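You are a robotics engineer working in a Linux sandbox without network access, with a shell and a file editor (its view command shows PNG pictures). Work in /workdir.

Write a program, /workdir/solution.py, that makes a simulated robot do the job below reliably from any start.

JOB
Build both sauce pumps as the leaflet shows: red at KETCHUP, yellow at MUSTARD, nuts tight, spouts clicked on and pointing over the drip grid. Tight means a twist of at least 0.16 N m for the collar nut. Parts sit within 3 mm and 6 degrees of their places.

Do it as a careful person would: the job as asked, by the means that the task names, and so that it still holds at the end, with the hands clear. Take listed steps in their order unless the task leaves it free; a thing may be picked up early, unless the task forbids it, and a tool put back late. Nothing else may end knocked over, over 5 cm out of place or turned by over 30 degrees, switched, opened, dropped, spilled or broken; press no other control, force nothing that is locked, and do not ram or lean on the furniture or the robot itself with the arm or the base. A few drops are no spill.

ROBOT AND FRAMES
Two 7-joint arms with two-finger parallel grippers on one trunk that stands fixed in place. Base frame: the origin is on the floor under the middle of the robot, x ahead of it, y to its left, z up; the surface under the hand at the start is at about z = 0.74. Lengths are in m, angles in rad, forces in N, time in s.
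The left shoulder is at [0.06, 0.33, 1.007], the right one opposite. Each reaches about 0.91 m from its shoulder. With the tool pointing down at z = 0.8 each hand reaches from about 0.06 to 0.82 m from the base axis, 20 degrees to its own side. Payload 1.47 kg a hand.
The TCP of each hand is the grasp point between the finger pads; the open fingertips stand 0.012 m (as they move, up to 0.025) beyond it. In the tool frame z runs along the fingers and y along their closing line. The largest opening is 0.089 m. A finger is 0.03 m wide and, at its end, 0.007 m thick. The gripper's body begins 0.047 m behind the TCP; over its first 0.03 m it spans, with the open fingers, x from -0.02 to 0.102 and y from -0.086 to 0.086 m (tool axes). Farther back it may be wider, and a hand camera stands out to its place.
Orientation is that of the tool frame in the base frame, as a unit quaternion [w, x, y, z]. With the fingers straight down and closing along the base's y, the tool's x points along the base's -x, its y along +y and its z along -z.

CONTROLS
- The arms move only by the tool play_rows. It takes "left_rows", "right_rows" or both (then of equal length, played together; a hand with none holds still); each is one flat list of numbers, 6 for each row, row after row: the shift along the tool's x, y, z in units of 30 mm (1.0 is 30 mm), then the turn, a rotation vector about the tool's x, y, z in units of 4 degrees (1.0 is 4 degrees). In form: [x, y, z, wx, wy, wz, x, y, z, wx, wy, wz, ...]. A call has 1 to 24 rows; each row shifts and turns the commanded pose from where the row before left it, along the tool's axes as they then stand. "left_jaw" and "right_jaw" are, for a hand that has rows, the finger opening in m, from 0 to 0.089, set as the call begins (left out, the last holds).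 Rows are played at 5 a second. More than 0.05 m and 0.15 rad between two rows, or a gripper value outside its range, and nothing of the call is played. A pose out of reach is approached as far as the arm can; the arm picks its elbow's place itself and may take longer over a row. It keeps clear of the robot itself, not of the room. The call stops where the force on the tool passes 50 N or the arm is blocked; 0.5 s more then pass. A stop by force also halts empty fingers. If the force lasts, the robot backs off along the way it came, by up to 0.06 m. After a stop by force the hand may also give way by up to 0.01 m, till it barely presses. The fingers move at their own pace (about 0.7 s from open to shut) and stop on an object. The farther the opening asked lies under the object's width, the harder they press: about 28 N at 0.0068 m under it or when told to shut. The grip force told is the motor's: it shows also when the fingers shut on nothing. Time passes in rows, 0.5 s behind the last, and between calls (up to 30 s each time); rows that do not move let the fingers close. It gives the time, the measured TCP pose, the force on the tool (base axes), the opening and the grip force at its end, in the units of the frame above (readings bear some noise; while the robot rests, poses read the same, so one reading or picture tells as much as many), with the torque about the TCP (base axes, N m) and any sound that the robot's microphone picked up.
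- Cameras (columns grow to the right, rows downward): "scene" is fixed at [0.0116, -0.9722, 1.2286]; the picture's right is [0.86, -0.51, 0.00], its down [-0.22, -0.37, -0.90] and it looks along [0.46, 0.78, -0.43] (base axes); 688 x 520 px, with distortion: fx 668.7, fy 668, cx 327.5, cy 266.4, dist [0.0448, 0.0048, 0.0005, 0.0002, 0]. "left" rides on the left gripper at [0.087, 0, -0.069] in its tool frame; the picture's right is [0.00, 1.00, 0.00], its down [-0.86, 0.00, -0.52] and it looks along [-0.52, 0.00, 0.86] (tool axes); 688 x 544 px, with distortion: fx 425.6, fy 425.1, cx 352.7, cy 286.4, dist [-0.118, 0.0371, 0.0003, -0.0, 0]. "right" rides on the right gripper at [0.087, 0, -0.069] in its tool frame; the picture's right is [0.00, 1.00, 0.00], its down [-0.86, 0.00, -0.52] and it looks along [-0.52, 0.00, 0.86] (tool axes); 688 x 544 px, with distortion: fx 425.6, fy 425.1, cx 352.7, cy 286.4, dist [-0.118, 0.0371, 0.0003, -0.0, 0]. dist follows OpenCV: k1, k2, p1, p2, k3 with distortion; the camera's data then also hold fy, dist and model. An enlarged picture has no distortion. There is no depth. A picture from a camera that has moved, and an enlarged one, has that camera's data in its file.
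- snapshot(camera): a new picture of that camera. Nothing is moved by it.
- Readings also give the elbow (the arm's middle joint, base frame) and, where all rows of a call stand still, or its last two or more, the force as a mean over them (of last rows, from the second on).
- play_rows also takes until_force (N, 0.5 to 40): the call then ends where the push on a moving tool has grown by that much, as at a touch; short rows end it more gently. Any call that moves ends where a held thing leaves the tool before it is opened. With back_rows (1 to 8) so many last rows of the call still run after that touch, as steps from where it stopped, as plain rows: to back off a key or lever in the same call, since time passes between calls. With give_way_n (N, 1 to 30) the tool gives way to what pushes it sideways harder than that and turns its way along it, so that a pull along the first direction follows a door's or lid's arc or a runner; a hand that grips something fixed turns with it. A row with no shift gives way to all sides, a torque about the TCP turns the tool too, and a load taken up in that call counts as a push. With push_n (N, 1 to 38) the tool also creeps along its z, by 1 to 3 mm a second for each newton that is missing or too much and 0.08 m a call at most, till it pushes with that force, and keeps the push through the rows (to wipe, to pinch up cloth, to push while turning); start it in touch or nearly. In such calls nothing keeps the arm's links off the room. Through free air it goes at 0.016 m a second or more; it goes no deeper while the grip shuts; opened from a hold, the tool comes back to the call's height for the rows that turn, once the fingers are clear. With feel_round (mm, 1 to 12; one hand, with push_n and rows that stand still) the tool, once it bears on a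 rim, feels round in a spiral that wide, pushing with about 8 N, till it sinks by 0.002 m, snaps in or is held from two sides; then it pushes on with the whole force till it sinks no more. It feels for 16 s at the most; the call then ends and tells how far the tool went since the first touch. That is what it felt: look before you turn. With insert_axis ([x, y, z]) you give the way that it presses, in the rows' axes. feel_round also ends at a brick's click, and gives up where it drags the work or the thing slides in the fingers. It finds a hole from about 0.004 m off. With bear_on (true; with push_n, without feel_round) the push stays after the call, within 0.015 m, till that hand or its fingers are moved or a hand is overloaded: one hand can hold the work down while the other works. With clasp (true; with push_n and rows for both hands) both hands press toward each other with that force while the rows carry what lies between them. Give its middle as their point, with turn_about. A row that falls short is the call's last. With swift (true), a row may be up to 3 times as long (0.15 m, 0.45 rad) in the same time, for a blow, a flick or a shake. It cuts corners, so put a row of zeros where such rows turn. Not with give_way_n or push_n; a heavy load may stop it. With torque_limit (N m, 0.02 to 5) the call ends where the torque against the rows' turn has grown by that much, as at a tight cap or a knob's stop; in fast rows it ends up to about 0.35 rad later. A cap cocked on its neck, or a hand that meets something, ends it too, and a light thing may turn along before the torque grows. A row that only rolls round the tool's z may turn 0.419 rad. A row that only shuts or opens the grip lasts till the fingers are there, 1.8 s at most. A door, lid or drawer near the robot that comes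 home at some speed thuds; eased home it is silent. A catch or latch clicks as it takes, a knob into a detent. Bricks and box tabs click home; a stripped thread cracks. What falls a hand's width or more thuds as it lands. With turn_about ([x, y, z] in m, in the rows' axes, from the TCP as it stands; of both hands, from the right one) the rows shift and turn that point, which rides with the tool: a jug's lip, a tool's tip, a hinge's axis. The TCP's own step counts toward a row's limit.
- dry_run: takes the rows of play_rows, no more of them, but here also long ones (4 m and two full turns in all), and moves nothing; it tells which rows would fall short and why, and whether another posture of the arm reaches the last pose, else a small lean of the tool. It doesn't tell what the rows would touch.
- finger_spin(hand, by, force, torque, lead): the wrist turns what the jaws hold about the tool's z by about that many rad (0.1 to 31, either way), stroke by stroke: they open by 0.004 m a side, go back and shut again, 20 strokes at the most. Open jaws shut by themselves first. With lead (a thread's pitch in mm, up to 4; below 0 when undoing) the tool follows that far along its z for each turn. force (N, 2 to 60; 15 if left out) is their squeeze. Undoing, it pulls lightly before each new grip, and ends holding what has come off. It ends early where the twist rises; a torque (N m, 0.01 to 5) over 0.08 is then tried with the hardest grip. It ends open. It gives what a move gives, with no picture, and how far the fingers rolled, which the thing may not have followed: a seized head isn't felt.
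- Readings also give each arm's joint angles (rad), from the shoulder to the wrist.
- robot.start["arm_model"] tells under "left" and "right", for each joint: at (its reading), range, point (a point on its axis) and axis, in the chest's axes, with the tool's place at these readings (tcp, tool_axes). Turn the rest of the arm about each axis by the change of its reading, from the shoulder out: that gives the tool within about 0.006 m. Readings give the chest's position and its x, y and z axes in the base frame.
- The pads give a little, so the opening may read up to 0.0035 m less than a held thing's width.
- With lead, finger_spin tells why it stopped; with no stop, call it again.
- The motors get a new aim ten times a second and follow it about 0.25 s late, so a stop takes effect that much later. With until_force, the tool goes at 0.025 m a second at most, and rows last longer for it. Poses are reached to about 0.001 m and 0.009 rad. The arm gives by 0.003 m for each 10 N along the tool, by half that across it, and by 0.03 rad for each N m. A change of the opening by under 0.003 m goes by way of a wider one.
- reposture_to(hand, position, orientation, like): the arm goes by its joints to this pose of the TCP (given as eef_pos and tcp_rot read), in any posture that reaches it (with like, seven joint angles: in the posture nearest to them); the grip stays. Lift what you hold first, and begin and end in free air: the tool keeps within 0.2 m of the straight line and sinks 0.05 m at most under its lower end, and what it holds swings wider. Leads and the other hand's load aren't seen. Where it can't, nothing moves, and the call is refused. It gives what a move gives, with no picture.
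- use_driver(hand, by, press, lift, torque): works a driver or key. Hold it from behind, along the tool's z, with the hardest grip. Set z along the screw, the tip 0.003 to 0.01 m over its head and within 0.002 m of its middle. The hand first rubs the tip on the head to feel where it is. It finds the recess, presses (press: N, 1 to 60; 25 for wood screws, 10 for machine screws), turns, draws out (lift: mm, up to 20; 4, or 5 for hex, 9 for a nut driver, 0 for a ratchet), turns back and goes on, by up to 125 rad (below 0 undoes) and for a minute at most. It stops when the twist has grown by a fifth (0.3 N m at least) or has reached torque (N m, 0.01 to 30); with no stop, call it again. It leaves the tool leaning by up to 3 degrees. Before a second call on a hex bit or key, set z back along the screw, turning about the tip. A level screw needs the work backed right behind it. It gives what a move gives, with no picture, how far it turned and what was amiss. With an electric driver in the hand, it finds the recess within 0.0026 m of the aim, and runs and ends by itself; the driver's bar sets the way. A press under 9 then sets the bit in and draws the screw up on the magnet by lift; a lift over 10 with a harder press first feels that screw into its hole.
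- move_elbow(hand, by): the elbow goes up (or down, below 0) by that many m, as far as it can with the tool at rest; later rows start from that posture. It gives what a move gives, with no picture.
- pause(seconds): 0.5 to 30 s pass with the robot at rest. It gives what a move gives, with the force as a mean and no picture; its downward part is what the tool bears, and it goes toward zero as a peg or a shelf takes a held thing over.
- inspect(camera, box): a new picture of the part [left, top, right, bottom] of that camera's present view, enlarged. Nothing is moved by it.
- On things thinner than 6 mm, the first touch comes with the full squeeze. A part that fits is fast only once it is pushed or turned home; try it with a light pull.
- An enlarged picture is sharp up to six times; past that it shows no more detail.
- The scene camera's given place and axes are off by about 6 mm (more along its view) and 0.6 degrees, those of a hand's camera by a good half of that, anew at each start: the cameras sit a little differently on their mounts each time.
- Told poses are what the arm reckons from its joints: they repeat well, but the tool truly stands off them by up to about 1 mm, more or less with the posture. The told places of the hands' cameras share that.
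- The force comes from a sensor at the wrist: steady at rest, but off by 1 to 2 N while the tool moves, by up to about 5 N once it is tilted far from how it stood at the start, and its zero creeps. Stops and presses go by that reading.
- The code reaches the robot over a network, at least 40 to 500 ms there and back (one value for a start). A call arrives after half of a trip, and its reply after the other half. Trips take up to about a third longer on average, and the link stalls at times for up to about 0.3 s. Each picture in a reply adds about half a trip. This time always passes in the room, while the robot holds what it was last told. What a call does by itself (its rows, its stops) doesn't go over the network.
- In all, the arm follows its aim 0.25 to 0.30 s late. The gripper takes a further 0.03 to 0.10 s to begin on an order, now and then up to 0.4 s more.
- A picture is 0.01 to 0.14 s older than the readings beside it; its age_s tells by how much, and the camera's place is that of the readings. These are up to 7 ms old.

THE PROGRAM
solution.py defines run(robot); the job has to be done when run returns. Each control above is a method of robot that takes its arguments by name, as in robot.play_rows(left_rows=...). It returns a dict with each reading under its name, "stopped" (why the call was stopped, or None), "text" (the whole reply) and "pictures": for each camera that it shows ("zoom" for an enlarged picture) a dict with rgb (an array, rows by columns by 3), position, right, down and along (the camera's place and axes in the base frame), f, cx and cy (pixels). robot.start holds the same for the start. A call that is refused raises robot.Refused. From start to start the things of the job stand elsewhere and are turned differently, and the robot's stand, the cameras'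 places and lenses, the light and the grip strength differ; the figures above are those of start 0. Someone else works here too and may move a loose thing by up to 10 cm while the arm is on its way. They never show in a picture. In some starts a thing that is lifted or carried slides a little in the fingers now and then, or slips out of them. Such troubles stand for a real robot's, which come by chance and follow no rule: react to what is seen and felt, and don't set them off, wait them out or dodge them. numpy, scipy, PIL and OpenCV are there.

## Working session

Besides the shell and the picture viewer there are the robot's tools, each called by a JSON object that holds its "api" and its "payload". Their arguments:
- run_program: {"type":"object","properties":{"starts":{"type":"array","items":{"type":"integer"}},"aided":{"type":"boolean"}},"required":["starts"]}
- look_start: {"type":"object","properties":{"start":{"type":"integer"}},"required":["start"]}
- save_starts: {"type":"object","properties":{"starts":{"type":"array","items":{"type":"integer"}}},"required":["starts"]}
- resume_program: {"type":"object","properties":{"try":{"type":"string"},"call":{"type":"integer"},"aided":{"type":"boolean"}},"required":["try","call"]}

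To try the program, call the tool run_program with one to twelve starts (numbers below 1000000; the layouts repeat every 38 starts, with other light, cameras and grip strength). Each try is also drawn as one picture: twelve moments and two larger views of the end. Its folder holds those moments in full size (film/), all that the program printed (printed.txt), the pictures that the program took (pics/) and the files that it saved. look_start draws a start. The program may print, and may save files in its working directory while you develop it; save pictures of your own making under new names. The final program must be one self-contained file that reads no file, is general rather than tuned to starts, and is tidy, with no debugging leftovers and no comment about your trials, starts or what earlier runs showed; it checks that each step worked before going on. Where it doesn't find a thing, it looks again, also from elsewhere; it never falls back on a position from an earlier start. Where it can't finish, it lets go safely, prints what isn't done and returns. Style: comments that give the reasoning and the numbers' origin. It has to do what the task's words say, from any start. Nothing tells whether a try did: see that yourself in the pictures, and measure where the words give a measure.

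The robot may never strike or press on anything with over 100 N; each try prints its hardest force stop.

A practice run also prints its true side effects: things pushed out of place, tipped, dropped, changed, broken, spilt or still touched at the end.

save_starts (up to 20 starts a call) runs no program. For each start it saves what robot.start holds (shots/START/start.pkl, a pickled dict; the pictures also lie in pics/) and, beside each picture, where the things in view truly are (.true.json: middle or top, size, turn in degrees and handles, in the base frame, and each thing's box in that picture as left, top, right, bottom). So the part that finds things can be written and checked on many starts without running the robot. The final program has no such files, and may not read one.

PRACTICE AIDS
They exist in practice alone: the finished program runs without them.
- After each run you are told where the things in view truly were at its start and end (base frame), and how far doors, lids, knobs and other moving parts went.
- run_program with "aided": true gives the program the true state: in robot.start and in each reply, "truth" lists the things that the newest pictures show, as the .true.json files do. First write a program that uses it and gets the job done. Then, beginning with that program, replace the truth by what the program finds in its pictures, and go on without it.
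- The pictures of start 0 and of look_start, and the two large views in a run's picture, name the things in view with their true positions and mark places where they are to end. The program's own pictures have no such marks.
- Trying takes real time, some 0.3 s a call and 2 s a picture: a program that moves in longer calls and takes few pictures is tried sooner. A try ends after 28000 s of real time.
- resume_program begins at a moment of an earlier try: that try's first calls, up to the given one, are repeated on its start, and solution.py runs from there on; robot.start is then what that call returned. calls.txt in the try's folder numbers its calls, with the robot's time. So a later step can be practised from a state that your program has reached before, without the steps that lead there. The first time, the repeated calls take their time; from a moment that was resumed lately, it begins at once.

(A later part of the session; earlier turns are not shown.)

```bash
cd /workdir && cat src/e_bench.py src/f_hand.py
```

```text
# ---------------------------------------------------------------- what stands where

WANTED = {'stand': 1, 'grid': 1, 'jar': 2, 'lid': 2, 'spout': 2, 'nut': 2, 'plunger': 2, 'ring': 2,
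          'cylinder': 2, 'spring': 2, 'ball': 2}  # the plainest things first
# The turn after which a thing looks the same again; all others are round.
PERIOD = {'tray': np.pi, 'stand': 2 * np.pi, 'grid': np.pi, 'spout': 2 * np.pi}
ON_FLOOR = [0.01, 0.01, 0, 0, 0, 0.1]  # the leeway of a thing that rests on a level surface


class Thing:
    def __init__(self, kind, pose, colour=None, shape=None):
        self.kind, self.pose, self.colour = kind, pose, colour
        self.shape = shape or SHAPES[kind]
        self.pump = None  # the pump that it has been built into

    def __str__(self):
        return f'{self.colour} {self.kind}' if self.colour else self.kind

    @property
    def middle(self):
        return self.pose @ (self.shape.height / 2 * UP)

    def columns(self, pose=None):
        """Its solids as upright columns with rounded outlines, rows of
        [x, y, yaw, half length, half width, rounding, top]."""
        pose, rows = pose or self.pose, []
        for solid in self.shape.solids:
            corners, own = pose @ solid.corners(), pose @ solid.pose
            if solid.is_round and abs(own.R[2, 2]) > 0.99:
                rows.append([*own.p[:2], 0, 0, 0, solid.half[0], corners[:, 2].max()])
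            else:
                middle, size, angle = cv2.minAreaRect(corners[:, :2].astype(np.float32))
                rows.append([*middle, np.radians(angle), size[0] / 2, size[1] / 2, 0, corners[:, 2].max()])
        return np.array(rows)


def sideways(points, columns):
    """Distances from above between each point and each column; below 0 inside."""
    dx, dy = points[..., 0, None] - columns[:, 0], points[..., 1, None] - columns[:, 1]
    c, s = np.cos(columns[:, 2]), np.sin(columns[:, 2])
    a, b = np.abs(c * dx + s * dy) - columns[:, 3], np.abs(c * dy - s * dx) - columns[:, 4]
    return np.hypot(np.maximum(a, 0), np.maximum(b, 0)) + np.minimum(np.maximum(a, b), 0) - columns[:, 5]


def gap(points, columns):
    """How near the points come to the columns, up to 30 mm."""
    middle = points.mean(0)
    columns = columns[(columns[:, 6] > points[:, 2].min() - 0.03)
                      & (sideways(middle, columns) < apart(points, middle).max() + 0.03)]
    points = points[points[:, 2] < columns[:, 6].max(initial=0) + 0.03]
    distances = np.hypot(np.maximum(sideways(points, columns), 0), np.maximum(points[:, 2:] - columns[:, 6], 0))
    return distances.min(initial=0.03)


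def colour_of(views, shape, pose, share=0.5):
    """Which of the shape's colours its skin shows there; None if it shows none of them."""
    if shape.colour is None:
        return 'any'
    skin, best = np.concatenate(shape.skin), (share, None)
    for name in ('red', 'yellow') if shape.colour == 'sauce' else (shape.colour,):
        seen = [v.colours(pose @ shape.visible(skin, pose.inverse() @ v.eye)[:, :3]) for v in views]
        shares = sorted(is_colour(name, rgb).mean() for rgb in seen if len(rgb) > 5)
        if shares and np.mean(shares[-2:]) > best[0]:
            best = np.mean(shares[-2:]), name
    return best[1]


def right_slat(views, pose):
    """The grid's edges fit nearly as well a slat or two off; in the right pose its skin is darkest."""
    skin = SHAPES['grid'].skin[0][:, :3]
    options = [pose.shifted(k * SLAT_PITCH * MM * pose.R[:, 0]) for k in (0, -1, 1, -2, 2)]
    return min(options, key=lambda p: np.concatenate([view.colours(p @ skin) for view in views]).mean())


def is_on_table(views, shape, pose):
    """Whether table or tray shows round about, not the room's floor or the robot's base."""
    reach = apart(pose @ shape.corners, pose.p).max() + 0.008
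    around = np.r_[pose.p[:2], TABLE] + reach * level(np.arange(24) * np.pi / 12)
    rgb = np.concatenate([v.colours(around) for v in views[:2]])
    return (is_colour('pale', rgb) | is_colour('teal', rgb)).sum() > 0.4 * len(rgb)


def find_leaflet(views):
    """The leaflet as a staircase of blocks under the slanted plane that its print lies in."""
    sift, points = cv2.SIFT_create(1200), [np.zeros((0, 3))]
    marks = [(v, *sift.detectAndCompute(cv2.cvtColor(v.rgb, cv2.COLOR_RGB2GRAY), v.clear)) for v in views]
    for i, (a, keys_a, looks_a) in enumerate(marks):
        for b, keys_b, looks_b in marks[:i]:
            if not 0.1 < apart(a.eye, b.eye) < 0.32 or min(len(keys_a), len(keys_b)) < 2:
                continue
            pairs = [m for m, n in cv2.BFMatcher().knnMatch(looks_a, looks_b, k=2) if m.distance < 0.75 * n.distance]
            if pairs:
                u, v = a.rays([keys_a[m.queryIdx].pt for m in pairs]), b.rays([keys_b[m.trainIdx].pt for m in pairs])
                normal = np.cross(u, v)
                depth = (np.cross(b.eye - a.eye, v) * normal).sum(1) / ((normal ** 2).sum(1) + 1e-12)
                meet = (np.abs(unit(normal) @ (b.eye - a.eye)) < 0.003) & (depth > 0.1) & (depth < 0.8)
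                points.append((a.eye + depth[:, None] * u)[meet])
    points = np.concatenate(points)
    points = points[(points[:, 2] > TABLE + 0.02) & (np.abs(points[:, 1]) < 0.5)]
    chance, board = np.random.default_rng(0), points[:0]
    for a, b, c in chance.choice(points, (2000, 3)) if len(points) else ():
        normal = unit(np.cross(b - a, c - a))
        near = np.abs((points - a) @ normal) < 0.004
        if 0.25 < abs(normal[2]) < 0.85 and near.sum() > len(board):
            board = points[near]
    if len(board) < 25:
        return None
    normal = np.linalg.svd(board - board.mean(0), full_matrices=False)[2][2]
    normal *= np.sign(normal[2])
    slope = np.hypot(normal[0], normal[1]) / normal[2]
    pose = Pose(board.mean(0), turn(compass(-normal) * UP))
    pose = Pose(pose @ [(TABLE - pose.p[2]) / slope, 0, TABLE - pose.p[2]], pose.R)
    local = pose.inverse() @ board / MM
    log('leaflet', len(points), len(board), pose, round(slope, 2), np.percentile(local, [0, 1, 99, 100], axis=0).round().T.tolist())  #DBG
    across = np.percentile(local[:, 1], [1, 99]) + [-25, 25]  # the print ends short of the board's sides
    tops = np.arange(20, 281, 20)                             # the board is about 270 mm high
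    steps = [block(((top - 20) / slope - 5, 280 / slope + 40), across, (0, top)) for top in tops]
    return Thing('leaflet', pose, shape=Shape(steps, []))


class Bench:
    """All that is known to stand on the table."""

    def __init__(self, things=()):
        self.things = list(things)

    def all(self, *kinds):
        return [t for t in self.things if t.kind in kinds]

    def missing(self):
        return [kind for kind, count in WANTED.items() if len(self.all(kind)) < count]

    def columns(self, spare=()):
        return np.concatenate([np.zeros((0, 7))] + [t.columns() for t in self.things if t not in spare])

    def floor(self, point):
        on_tray = any((np.abs(t.pose.inverse() @ point)[:2] < [0.127, 0.167]).all() for t in self.all('tray'))
        return TRAY_FLOOR if on_tray else TABLE

    def as_seen(self, thing, focus):
        """The thing's shape, cut down to its edges near a point and screened by its neighbours."""
        shape, inward = copy(thing.shape), thing.pose.inverse()
        shape.edges = [rows[apart(thing.pose @ rows[:, :3], focus) < 0.1] for rows in shape.edges]
        shape.solids = shape.solids + [Solid(inward @ t.pose @ s.pose, s.half, s.is_round)
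                                       for t in self.things if t is not thing for s in t.shape.solids
                                       if apart(t.pose @ s.pose.p, focus) < 0.08 + s.half[:2].max()]
        return shape

    def is_taken(self, kind, pose):
        """Whether a known thing already fills the place."""
        if kind == 'tray':
            return any(apart(t.pose.p, pose.p) < 0.25 for t in self.all('tray'))
        middle = pose @ (SHAPES[kind].height / 2 * UP)
        return bool((sideways(middle, self.columns(spare=self.all('tray'))) < 0).any())

    def views_of(self, views, point, count=4):
        """The views that show a point most steeply, with no known thing in front of it."""
        columns, showing = self.columns(spare=self.all('tray')), []
        for view in sorted(views, key=lambda v: apart(v.eye, point)):
            sight = point + np.linspace(0.02, 0.6, 40)[:, None] * (view.eye - point)
            if len(view.colours(point[None])) and not ((sideways(sight, columns) < 0) & (sight[:, 2:] < columns[:, 6])).any():
                showing.append(view)
            if len(showing) == count:
                break
        return showing

    def candidates(self, plan, kind, rests):
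        """The likeliest poses in the plan, out of these ways of resting turned to every yaw."""
        shape = SHAPES[kind]
        best, which, poses = np.zeros(plan.size, np.float32), np.zeros(plan.size, int), []
        for rest, period in rests:
            # From one yaw to the next, the thing's far ends move by about four cells.
            count = max(1, int(period * apart(rest @ shape.corners, np.zeros(3)).max() / (4 * plan.step)))
            for yaw in np.arange(count) * period / count:
                poses.append(Pose([0, 0, TABLE + 0.002], turn(yaw * UP)) @ rest)
                score = plan.score(shape, poses[-1])
                which[score > best] = len(poses) - 1
                best = np.maximum(best, score)
        for cell in plan.peaks(best, 400):
            pose = poses[which[tuple(cell)]]
            spot = plan.point(cell, pose.p[2] - 0.002)
            yield Pose(spot + (self.floor(spot) - TABLE) * UP, pose.R), best[tuple(cell)]

    def confirm(self, views, kind, pose):
        """Fit a candidate to the views.  Gives how well the two best of them agree, and the thing."""
        views = [] if self.is_taken(kind, pose) else self.views_of(views, pose @ (SHAPES[kind].height * UP))
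        if len(views) < 2 or not colour_of(views, SHAPES[kind], pose, 0.25):
            return 0.0, None
        if SHAPES[kind].colour != 'sauce' and not is_on_table(views, SHAPES[kind], pose):
            return 0.0, None
        options = [(SHAPES[kind], pose)]
        if kind == 'tray':
            options = [(tray(side), pose.turned(a * UP, pose.p)) for side in (-1, 1) for a in (0, np.pi)]
        if kind == 'ball' and (sideways(pose.p, self.columns()) < -0.003).any():  # on its cup, 5 mm higher
            options = [(SHAPES[kind], pose.shifted(0.005 * UP))]
        results = []
        for shape, start in options:
            yaws = spread(0.04, 0.02) if kind in PERIOD else [0.0]
            shifts = lattice(spread(0.003, 0.001), spread(0.003, 0.001), [0])
            start = scan(views[:3], shape, [start.turned(a * UP, start.p) for a in yaws], shifts, 0.001)
            fitted, shares = fit(views, shape, right_slat(views, start) if kind == 'grid' else start, ON_FLOOR)
            colour = colour_of(views, shape, fitted)
            thing = Thing(kind, fitted, colour if shape.colour == 'sauce' else None, shape)
            results.append((np.sort(shares)[-2:].mean() * bool(colour), thing))
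        return max(results, key=lambda r: r[0])

    def detect(self, plan, kind, count, rests=None):
        """Add up to count things of a kind, the clearest first.  Gives those added."""
        rests = rests or [(Pose(), PERIOD.get(kind, 0.0))]
        found, added = [], []
        for pose, score in self.candidates(plan, kind, rests):
            agreement, thing = self.confirm(plan.views, kind, pose)
            if thing: found.append((agreement, score, thing))
            clear = sum(f[0] > 0.66 for f in found)  # false ones stay under that
            if len(found) >= (count + 2 if clear >= count else 25) or score < 0.2:
                break
        found.sort(key=lambda f: -f[0] - f[1])
        log('  ', kind, ' '.join(f'{a:.2f}/{s:.2f}' for a, s, t in found[:count + 2]))  #DBG
        for agreement, score, thing in found:
            twin = thing.colour and any(t.colour == thing.colour for t in self.all(kind))
            if agreement > 0.45 and len(added) < count and not twin and not self.is_taken(kind, thing.pose):
                self.things.append(thing)
                added.append(thing)
        return added



# ---------------------------------------------------------------- the hands

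# Palm, body, motor, camera, its bracket and the wrist, in the tool frame; from the task's
# figures and from pictures of one hand taken by the other.
GRIPPER = [block((-22, 22), (-53, 53), (-77, -47)), block((-34, 34), (-52, 52), (-150, -77)),
           block((-60, -28), (-22, 22), (-124, -78)), block((68, 104), (-22, 22), (-92, -47)),
           block((35, 80), (-12, 12), (-130, -80)), drum(50, -290, -150)]
UPPER_ARM, FOREARM, WRIST, WRIST_OFFSET = 0.298, 0.350, 0.2468, 0.076  # from the arm model
REACH = UPPER_ARM + FOREARM - 0.010  # a straight arm follows its rows badly
MAX_ROLL = 2.75                      # the last joint stops at 3.05 rad


def between(a, b, step=0.04):
    """Poses along the straight way from a to b, each within one row's limit of the last."""
    spin = rotvec(b.R @ a.R.T)
    count = int(max(np.linalg.norm(b.p - a.p) / step, np.linalg.norm(spin) / 0.13)) + 1
    return [Pose(a.p + (b.p - a.p) * s, turn(spin * s) @ a.R) for s in np.arange(1, count + 1) / count]


class Hand:
    """One arm with its gripper and its camera.  pose is the measured, target the commanded one."""

    def __init__(self, robot, side):
        self.robot, self.side = robot, side
        model, chest = robot.start['arm_model'][side], np.array(robot.start['chest position'])
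        self.model_joints, self.limits = np.array(model['at']), np.array(model['range'])
        self.model_pose = Pose(model['tcp'] + chest, np.array(model['tool_axes']).T)
        self.pivots, self.axes = model['point'] + chest, np.array(model['axis'])
        self.shoulder = self.pivots[0]
        self.thing = self.hold = None  # what it holds, and that thing's pose in the tool frame
        self.likeness = None           # that thing's edges as they showed when it was gripped
        self.read(robot.start)
        self.target = self.pose
        self.mount = np.zeros(6)
        self.lens = View(robot.start['pictures'][side], self.mount)
        self.camera_seat = self.pose.inverse() @ self.lens.told

    def read(self, reply):
        position, quaternion, force, moment, self.width, joints = (reply[f'{self.side}_{name}'] for name in (
            'eef_pos', 'tcp_rot', 'force', 'moment', 'gripper_width', 'joint angles'))
        self.pose = Pose(position, Rotation.from_quat(np.roll(quaternion, -1)).as_matrix())
        self.force, self.moment, self.joints = np.array(force), np.array(moment), np.array(joints)
        self.stopped, self.text = reply.get('stopped'), reply.get('text', '')

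    def call(self, control, target=None, **arguments):
        try:
            reply = getattr(self.robot, control)(**arguments)
        except self.robot.Refused as refusal:
            CALLS[0] += 1; log('REFUSED', control, refusal)  #DBG
            raise Refusal(f'the {self.side} arm refused a move: {refusal}') from refusal
        self.read(reply)
        self.target = target or self.target
        lagging = np.linalg.norm(self.pose.p - self.target.p) > 0.0025 and 'push_n' not in arguments
        if self.stopped or lagging:
            self.target = self.pose
        trace(self, control, arguments, reply)  #DBG
        if self.thing and self.width < 0.5 * GRIPS[self.thing.kind].width * MM:
            raise Slip(f'the {self.thing} slipped out of the fingers')
        return reply

    # What the arm can do.

    def forward(self, joints):
        """The tool's pose, and the joints' pivots and axes, at these joint angles."""
        moved, pivots, axes = Pose(), [], []
        for pivot, axis, angle in zip(self.pivots, self.axes, joints - self.model_joints):
            pivots.append(moved @ pivot)
            axes.append(moved.R @ axis)
            moved = moved @ Pose().turned(axis * angle, pivot)
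        return moved @ self.model_pose, np.array(pivots), np.array(axes)

    def bearing(self, point):
        return compass(point - self.shoulder)

    def roll(self, pose):
        """About where the last joint stands in that pose."""
        return wrap(self.bearing(pose @ (-WRIST * UP)) - pose.yaw)

    def wrist(self, pose):
        """Where the forearm ends: beside the tool's axis, on the shoulder's side."""
        point, axis = pose @ (-WRIST * UP), pose.R[:, 2]
        back = self.shoulder - point
        return point + WRIST_OFFSET * unit(back - (back @ axis) * axis)

    def stretch(self, pose):
        return np.linalg.norm(self.wrist(pose) - self.shoulder)

    def reaches(self, pose):
        ahead = pose @ (-WRIST * UP) - self.shoulder
        return (self.stretch(pose) < REACH and abs(self.roll(pose)) < MAX_ROLL
                and np.hypot(ahead[0], ahead[1]) > 0.2 and ahead[0] > 0.1)  # nearer, the elbow is fully bent

    def drawn_in(self, pose):
        """The pose, moved toward the shoulder as far as the arm's reach demands."""
        for _ in range(3):
            pose = pose.shifted(-max(self.stretch(pose) - REACH, 0) * level(self.bearing(self.wrist(pose))))
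        return pose

    def posture(self, pose):
        """Joint angles for a pose, with the elbow straight up; None if there are none."""
        sense, free = self.axes[0, 2], [0, 1, 3, 4, 5, 6]
        joints = np.array([sense * self.bearing(self.wrist(pose)), 0, 0, 2.0, 0, 1.1, sense * self.roll(pose)])
        for _ in range(40):
            now, pivots, axes = self.forward(joints)
            miss = np.r_[pose.p - now.p, 0.3 * rotvec(pose.R @ now.R.T)]
            if np.linalg.norm(miss) < 2e-4:
                return joints if (np.abs(joints - self.limits.mean(1)) < np.ptp(self.limits, axis=1) / 2).all() else None
            J = np.c_[np.cross(axes, now.p - pivots), 0.3 * axes][free].T
            change = J.T @ np.linalg.solve(J @ J.T + 1e-4 * np.eye(6), miss)
            joints[free] += change / max(1.0, np.abs(change).max() / 0.4)
        return None

    def forearm(self, pose):
        """Points along the underside of the forearm, which is about 0.1 m thick."""
        wrist = self.wrist(pose)
        back, length = unit(self.shoulder - wrist), np.linalg.norm(self.shoulder - wrist)
        cosine = min((FOREARM ** 2 + length ** 2 - UPPER_ARM ** 2) / (2 * FOREARM * length), 1.0)
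        side = unit(np.cross(back, UP))
        along = turn(np.arccos(cosine) * side) @ back
        belly = [0.055 * (np.sin(a) * side - np.cos(a) * UP) for a in np.linspace(-1.5, 1.5, 7)]
        return (wrist + np.arange(-0.03, 0.25, 0.02)[:, None, None] * along + belly).reshape(-1, 3)

    # Moves.

    def follow(self, poses, jaw=None, still=1, **options):
        """Play the poses as rows, then so many rows at rest."""
        poses = poses + (poses or [self.target])[-1:] * still
        if jaw is not None:
            options[f'{self.side}_jaw'] = float(jaw)
        for first in range(0, len(poses), 24):
            batch = poses[first:first + 24]
            steps = [a.inverse() @ b for a, b in zip([self.target] + batch, batch)]
            rows = np.ravel([np.r_[s.p / 0.03, rotvec(s.R) / np.radians(4)] for s in steps])
            self.call('play_rows', batch[-1], **{f'{self.side}_rows': rows.tolist()}, **options)
            if self.stopped:
                break

    def move(self, pose, jaw=None):
        """A straight move through free air."""
        for _ in range(2):
            self.follow([self.drawn_in(p) for p in between(self.target, pose)], jaw)
            if not self.stopped:
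                return
            if 'left the tool' not in self.stopped:  # that is also told of a thing merely pressed on
                break
        raise Setback(f'the {self.side} hand was stopped: {self.stopped}')

    def lower(self, pose, force=4.0, step=0.005):
        """Straight to that pose, or to a touch.  The force reads up to 2 N off in motion."""
        start = self.target
        self.follow(between(start, pose, step), until_force=force)
        if self.stopped:
            way = unit(pose.p - start.p)
            self.target = Pose(start.p + way * ((self.pose.p - start.p) @ way), pose.R)
        return bool(self.stopped)

    def aimed(self, pose):
        """The pose to ask for, so that the held part's foot comes where that pose would put it.
        The arm lands about 0.3 mm off anew with each move, but keeps a lean of up to 9 mrad."""
        return pose.shifted((self.target.R - self.pose.R) @ self.hold.p)

    def swing(self, pose):
        """By the joints; where the arm refuses that, along the same way by rows."""
        joints = self.posture(pose)
        if joints is None:
            raise Setback(f'the {self.side} arm has no posture for its way')
        try:
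            self.call('reposture_to', pose, hand=self.side, position=pose.p.tolist(), like=joints.tolist(),
                      orientation=np.roll(Rotation.from_matrix(pose.R).as_quat(), 1).tolist())
        except Refusal:
            way = [self.target] + [self.forward(q)[0] for q in np.linspace(self.joints, joints, 12)[1:-1]] + [pose]
            self.follow(sum((between(a, b) for a, b in zip(way, way[1:])), []))
        if self.stopped and 'left the tool' not in self.stopped:
            raise Setback(f'the {self.side} hand was stopped: {self.stopped}')

    def set_jaw(self, opening):
        self.follow([], opening, still=4)

    # Pictures.

    def lens_at(self, pose):
        """The camera as it would stand with the tool in that pose."""
        self.lens.told = pose @ self.camera_seat
        self.lens.remount(self.mount)
        return self.lens

    def look(self, points=None):
        """A picture; enlarged round these points if there are any."""
        self.call('pause', seconds=0.5)  # a picture may be 0.14 s older than its camera's pose
        if points is None:
            picture = self.robot.snapshot(camera=self.side)['pictures'][self.side]
        else:
            size, pixels = np.array(self.lens.rgb.shape[1::-1]), self.lens_at(self.pose).project(points)
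            low, high = np.clip([pixels.min(0), pixels.max(0)], 0, size)
            least = 0.00018 / self.lens.pixel(points.mean(0))  # finer pixels show more than the shapes know
            half = size / 2 * np.clip(((high - low) / size).max(), min(least, 1), 1)
            middle = np.clip((low + high) / 2, half, size - half)
            box = [int(round(b)) for b in np.r_[middle - half, middle + half]]
            picture = self.robot.inspect(camera=self.side, box=box)['pictures']['zoom']
        view = View(picture, self.mount)
        view.cover(finger_solids(self.width), self.pose)
        CALLS[0] += 1; keep(self, view, picture); self.call('pause', seconds=0.5) if TRUTH and points is not None else 0  #DBG
        return view
```

```bash
cd /workdir && cat src/g_planner.py
```

```text
# ---------------------------------------------------------------- choosing grips

# tips: the fingertips' heights over the part's foot; width: what the jaws read on it;
# openings: to get round it; shifts: how far off the pads' middle it may sit, the last being
# how far a leaning hand takes it toward the fingers' low corner; lean: the most it may be
# inserted with; headings, offsets: the hand's turn on it, and its axis along the closing line.
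# Of each choice the first is the safest.
Grip = namedtuple('Grip', 'tips width openings shifts lean headings offsets', defaults=((0, 7, 11), 0.6, (0.0,), (0,)))
GRIPS = {
    'grid': Grip((9,), 32, (35,), (0, 5), 0.45, (np.pi / 2,)),       # by its three middle slats
    'jar': Grip((78,), 5.7, (30, 18), (0, 4), 0.3, (0.0,), (-43.7, 43.7)),  # by its wall: it is wider than the jaws
    'lid': Grip((12,), 46, (58, 52)),                                # by its neck
    'cylinder': Grip((99.5,), 32, (44, 38)),                         # above its flange
    'ball': Grip((2,), 16, (28, 21), (0, 7, 12)),
    'spring': Grip((35,), 22.5, (34, 29)),
    'plunger': Grip((80,), 12, (28, 20)),
    'nut': Grip((3,), 43.5, (56, 49)),
    'ring': Grip((2,), 22, (34, 27)),
    'spout': Grip((6, 15), 34, (46, 40), (0, 6), 0.45,               # with its tube between the fingers
                  (0.0, np.pi, -0.45, 0.45, np.pi - 0.45, np.pi + 0.45)),
}
TILTS = (0.0, 0.15, -0.15, 0.3, -0.3, 0.45, -0.45, 0.6, -0.6, 0.75, 0.9)
BODY = np.concatenate([solid.cloud() for solid in GRIPPER])

# A place is a part's pose with how far the hand must rise straight up from it.  A route takes
# a part between two places in one grasp (the tool's pose in the part's frame), spun at each.
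Place = namedtuple('Place', 'pose rise', defaults=(0.04,))
Route = namedtuple('Route', 'cost hand grasp opening first_spin last_spin')


def spun(angle):
    return Pose(R=turn(angle * UP))


def grasps(kind, tilt):
    """The ways to hold an upright part at this tilt, as (cost, grasp, opening)."""
    grip = GRIPS[kind]
    shifts = [-np.sign(tilt) * grip.shifts[-1]] if tilt else sorted({k * s for s in grip.shifts for k in (-1, 1)})
    for tips, shift, heading, offset, opening in product(grip.tips, shifts, grip.headings, grip.offsets, grip.openings):
        height = tips + (15 + shift * np.sign(tilt)) * abs(np.sin(tilt))  # the finger is 30 mm wide
        R = aim(heading, tilt)
        grasp = Pose(height * MM * UP - R @ [shift * MM, offset * MM, fingertip(grip.width * MM)], R)
        cost = (abs(tilt) + 2 * tilt ** 2 + (0.3 if tilt else 0.05 * abs(shift)) + 0.4 * abs(np.sin(2 * heading))
                + 0.7 * grip.openings.index(opening) + 0.3 * grip.tips.index(tips))
        yield cost, grasp, opening * MM


class Planner:
    """Finds poses in which an arm reaches and touches nothing.  Things count as upright
    columns, so where the hand has room it also has room to come straight down."""

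    def __init__(self, bench, hands):
        self.bench, self.hands = bench, hands

    def room(self, hand, opening, part=None, place=None):
        """Gives a function: how near the hand, and what it holds, comes to anything in a pose.
        Working at a thing, the fingers are meant to be near that and the stack that bears it."""
        things = self.bench.things
        tips = [solid.cloud() for solid in finger_solids(opening)]
        at = part and Thing(part.kind, place)
        if at:
            things = [t for t in things if t is not part] + [at]
            near = [t for t in things if t.kind in GRIPS and apart(t.pose.p, at.pose.p) < 0.012]
        else:
            near = []
            tips += [hand.hold @ solid.cloud() for solid in hand.thing.shape.solids] if hand.thing else []
        tips, table = np.concatenate(tips), [[0, 0, 0, 9, 9, 0, TABLE]]
        columns = np.concatenate([table] + [t.columns() for t in things])
        others = np.concatenate([np.zeros((0, 7)) if at else table] + [t.columns() for t in things if t not in near])

        def measure(pose):
            fingers = gap(pose @ tips, others)
            return fingers and min(fingers, gap(pose @ BODY, columns), gap(hand.forearm(pose), columns))
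        return measure

    def best_spin(self, hand, thing, place, grasp, opening, limit=np.inf):
        """The cheapest turn of a grasp about the part's axis, as (cost, spin)."""
        options = []
        for spin in np.arange(0, 2 * np.pi - 0.01, PERIOD.get(thing.kind, np.pi / 12)):
            pose = place.pose @ spun(spin) @ grasp
            top = pose.shifted(place.rise * UP)
            if hand.reaches(pose) and hand.reaches(top):
                stretch = max(hand.stretch(pose), hand.stretch(top))
                options.append((0.1 * abs(hand.roll(pose)) + 15 * max(stretch - 0.59, 0), spin, pose))
        best, room = (limit, None), None
        for cost, spin, pose in sorted(options, key=lambda o: o[0]):
            if cost >= best[0]:
                break
            room = room or self.room(hand, opening, thing, place.pose)
            free = room(pose)
            cost += 3 * max(1 - free / 0.012, 0) ** 2
            if free > 0.0025 and cost < best[0] and hand.posture(pose) is not None:
                best = cost, spin
        return best

    def route(self, thing, start, end, lean=1.0, hands=None):
        """The cheapest route between two places (or from one, with end None); None if none is."""
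        ways = [(*way, hand) for tilt in TILTS if abs(tilt) <= lean for way in grasps(thing.kind, tilt)
                for hand in hands or self.hands]
        best = None
        for cost, grasp, opening, hand in sorted(ways, key=lambda w: w[0]):
            limit, spins = best.cost if best else np.inf, []
            for place in (start, end):
                more, spin = self.best_spin(hand, thing, place, grasp, opening, limit - cost) if place else (0, 0)
                cost, spins = cost + more, spins + [spin]
                if spin is None:
                    break
            else:
                best = Route(cost, hand, grasp, opening, *spins)
        return best

    def blocker(self, thing):
        """The loose neighbour without which a hand could get at the part, if there is one."""
        loose = [t for t in self.bench.things if t.kind in GRIPS and not t.pump and t is not thing]
        for other in sorted(loose, key=lambda t: apart(t.pose.p, thing.pose.p))[:4]:
            without = Planner(Bench(t for t in self.bench.things if t is not other), self.hands)
            if without.route(thing, Place(thing.pose), None) and self.route(other, Place(other.pose), None):
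                return other

    def spots(self, thing, toward):
        """Free places to set a thing down, the handiest first.  All that lies between the
        things on the table is table too."""
        feet = [t.pose @ t.shape.corners for t in self.bench.all('tray', 'stand')] + [[t.pose.p] for t in self.bench.things]
        hull = cv2.convexHull(np.concatenate(feet)[:, :2].astype(np.float32))
        points = lattice(np.arange(0.25, 0.85, 0.02), np.arange(-0.6, 0.6, 0.02), [TABLE])
        points = points[[cv2.pointPolygonTest(hull, tuple(p[:2]), True) > thing.shape.radius + 0.015 for p in points]]
        columns, cloud = self.bench.columns(spare=[thing]), np.concatenate([s.cloud() for s in thing.shape.solids])
        free = sideways(points, columns) - thing.shape.radius
        elbow_room = free[:, columns[:, 6] > TABLE + 0.03].min(1, initial=0.08)
        cost = apart(points, thing.pose.p) + apart(points, toward) - 4 * elbow_room - 4 * free.min(1, initial=0.025)
        chosen = []
        for i in np.argsort(cost):
            if free[i].min() > 0.01 and all(apart(points[i], other) > 0.05 for other in chosen):
                chosen.append(points[i])
                for yaw in np.arange(0, PERIOD.get(thing.kind, 0.1), np.pi / 4):
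                    pose = Pose(points[i]).at_height(self.bench.floor(points[i])) @ spun(yaw)
                    if sideways(pose @ cloud, columns).min() > 0.008:
                        yield Place(pose)

    def relay(self, thing, end, later):
        """A spot and the route to it, from where the planner later can take the part to its end."""
        best = None
        for count, spot in enumerate(self.spots(thing, end.pose.p)):
            first = self.route(thing, Place(thing.pose), spot)
            second = first and later.route(thing, spot, end, GRIPS[thing.kind].lean)
            if second and (not best or first.cost + second.cost < best[0]):
                best = first.cost + second.cost, spot, first
            if count > (8 if best else 40):
                break
        return best
```

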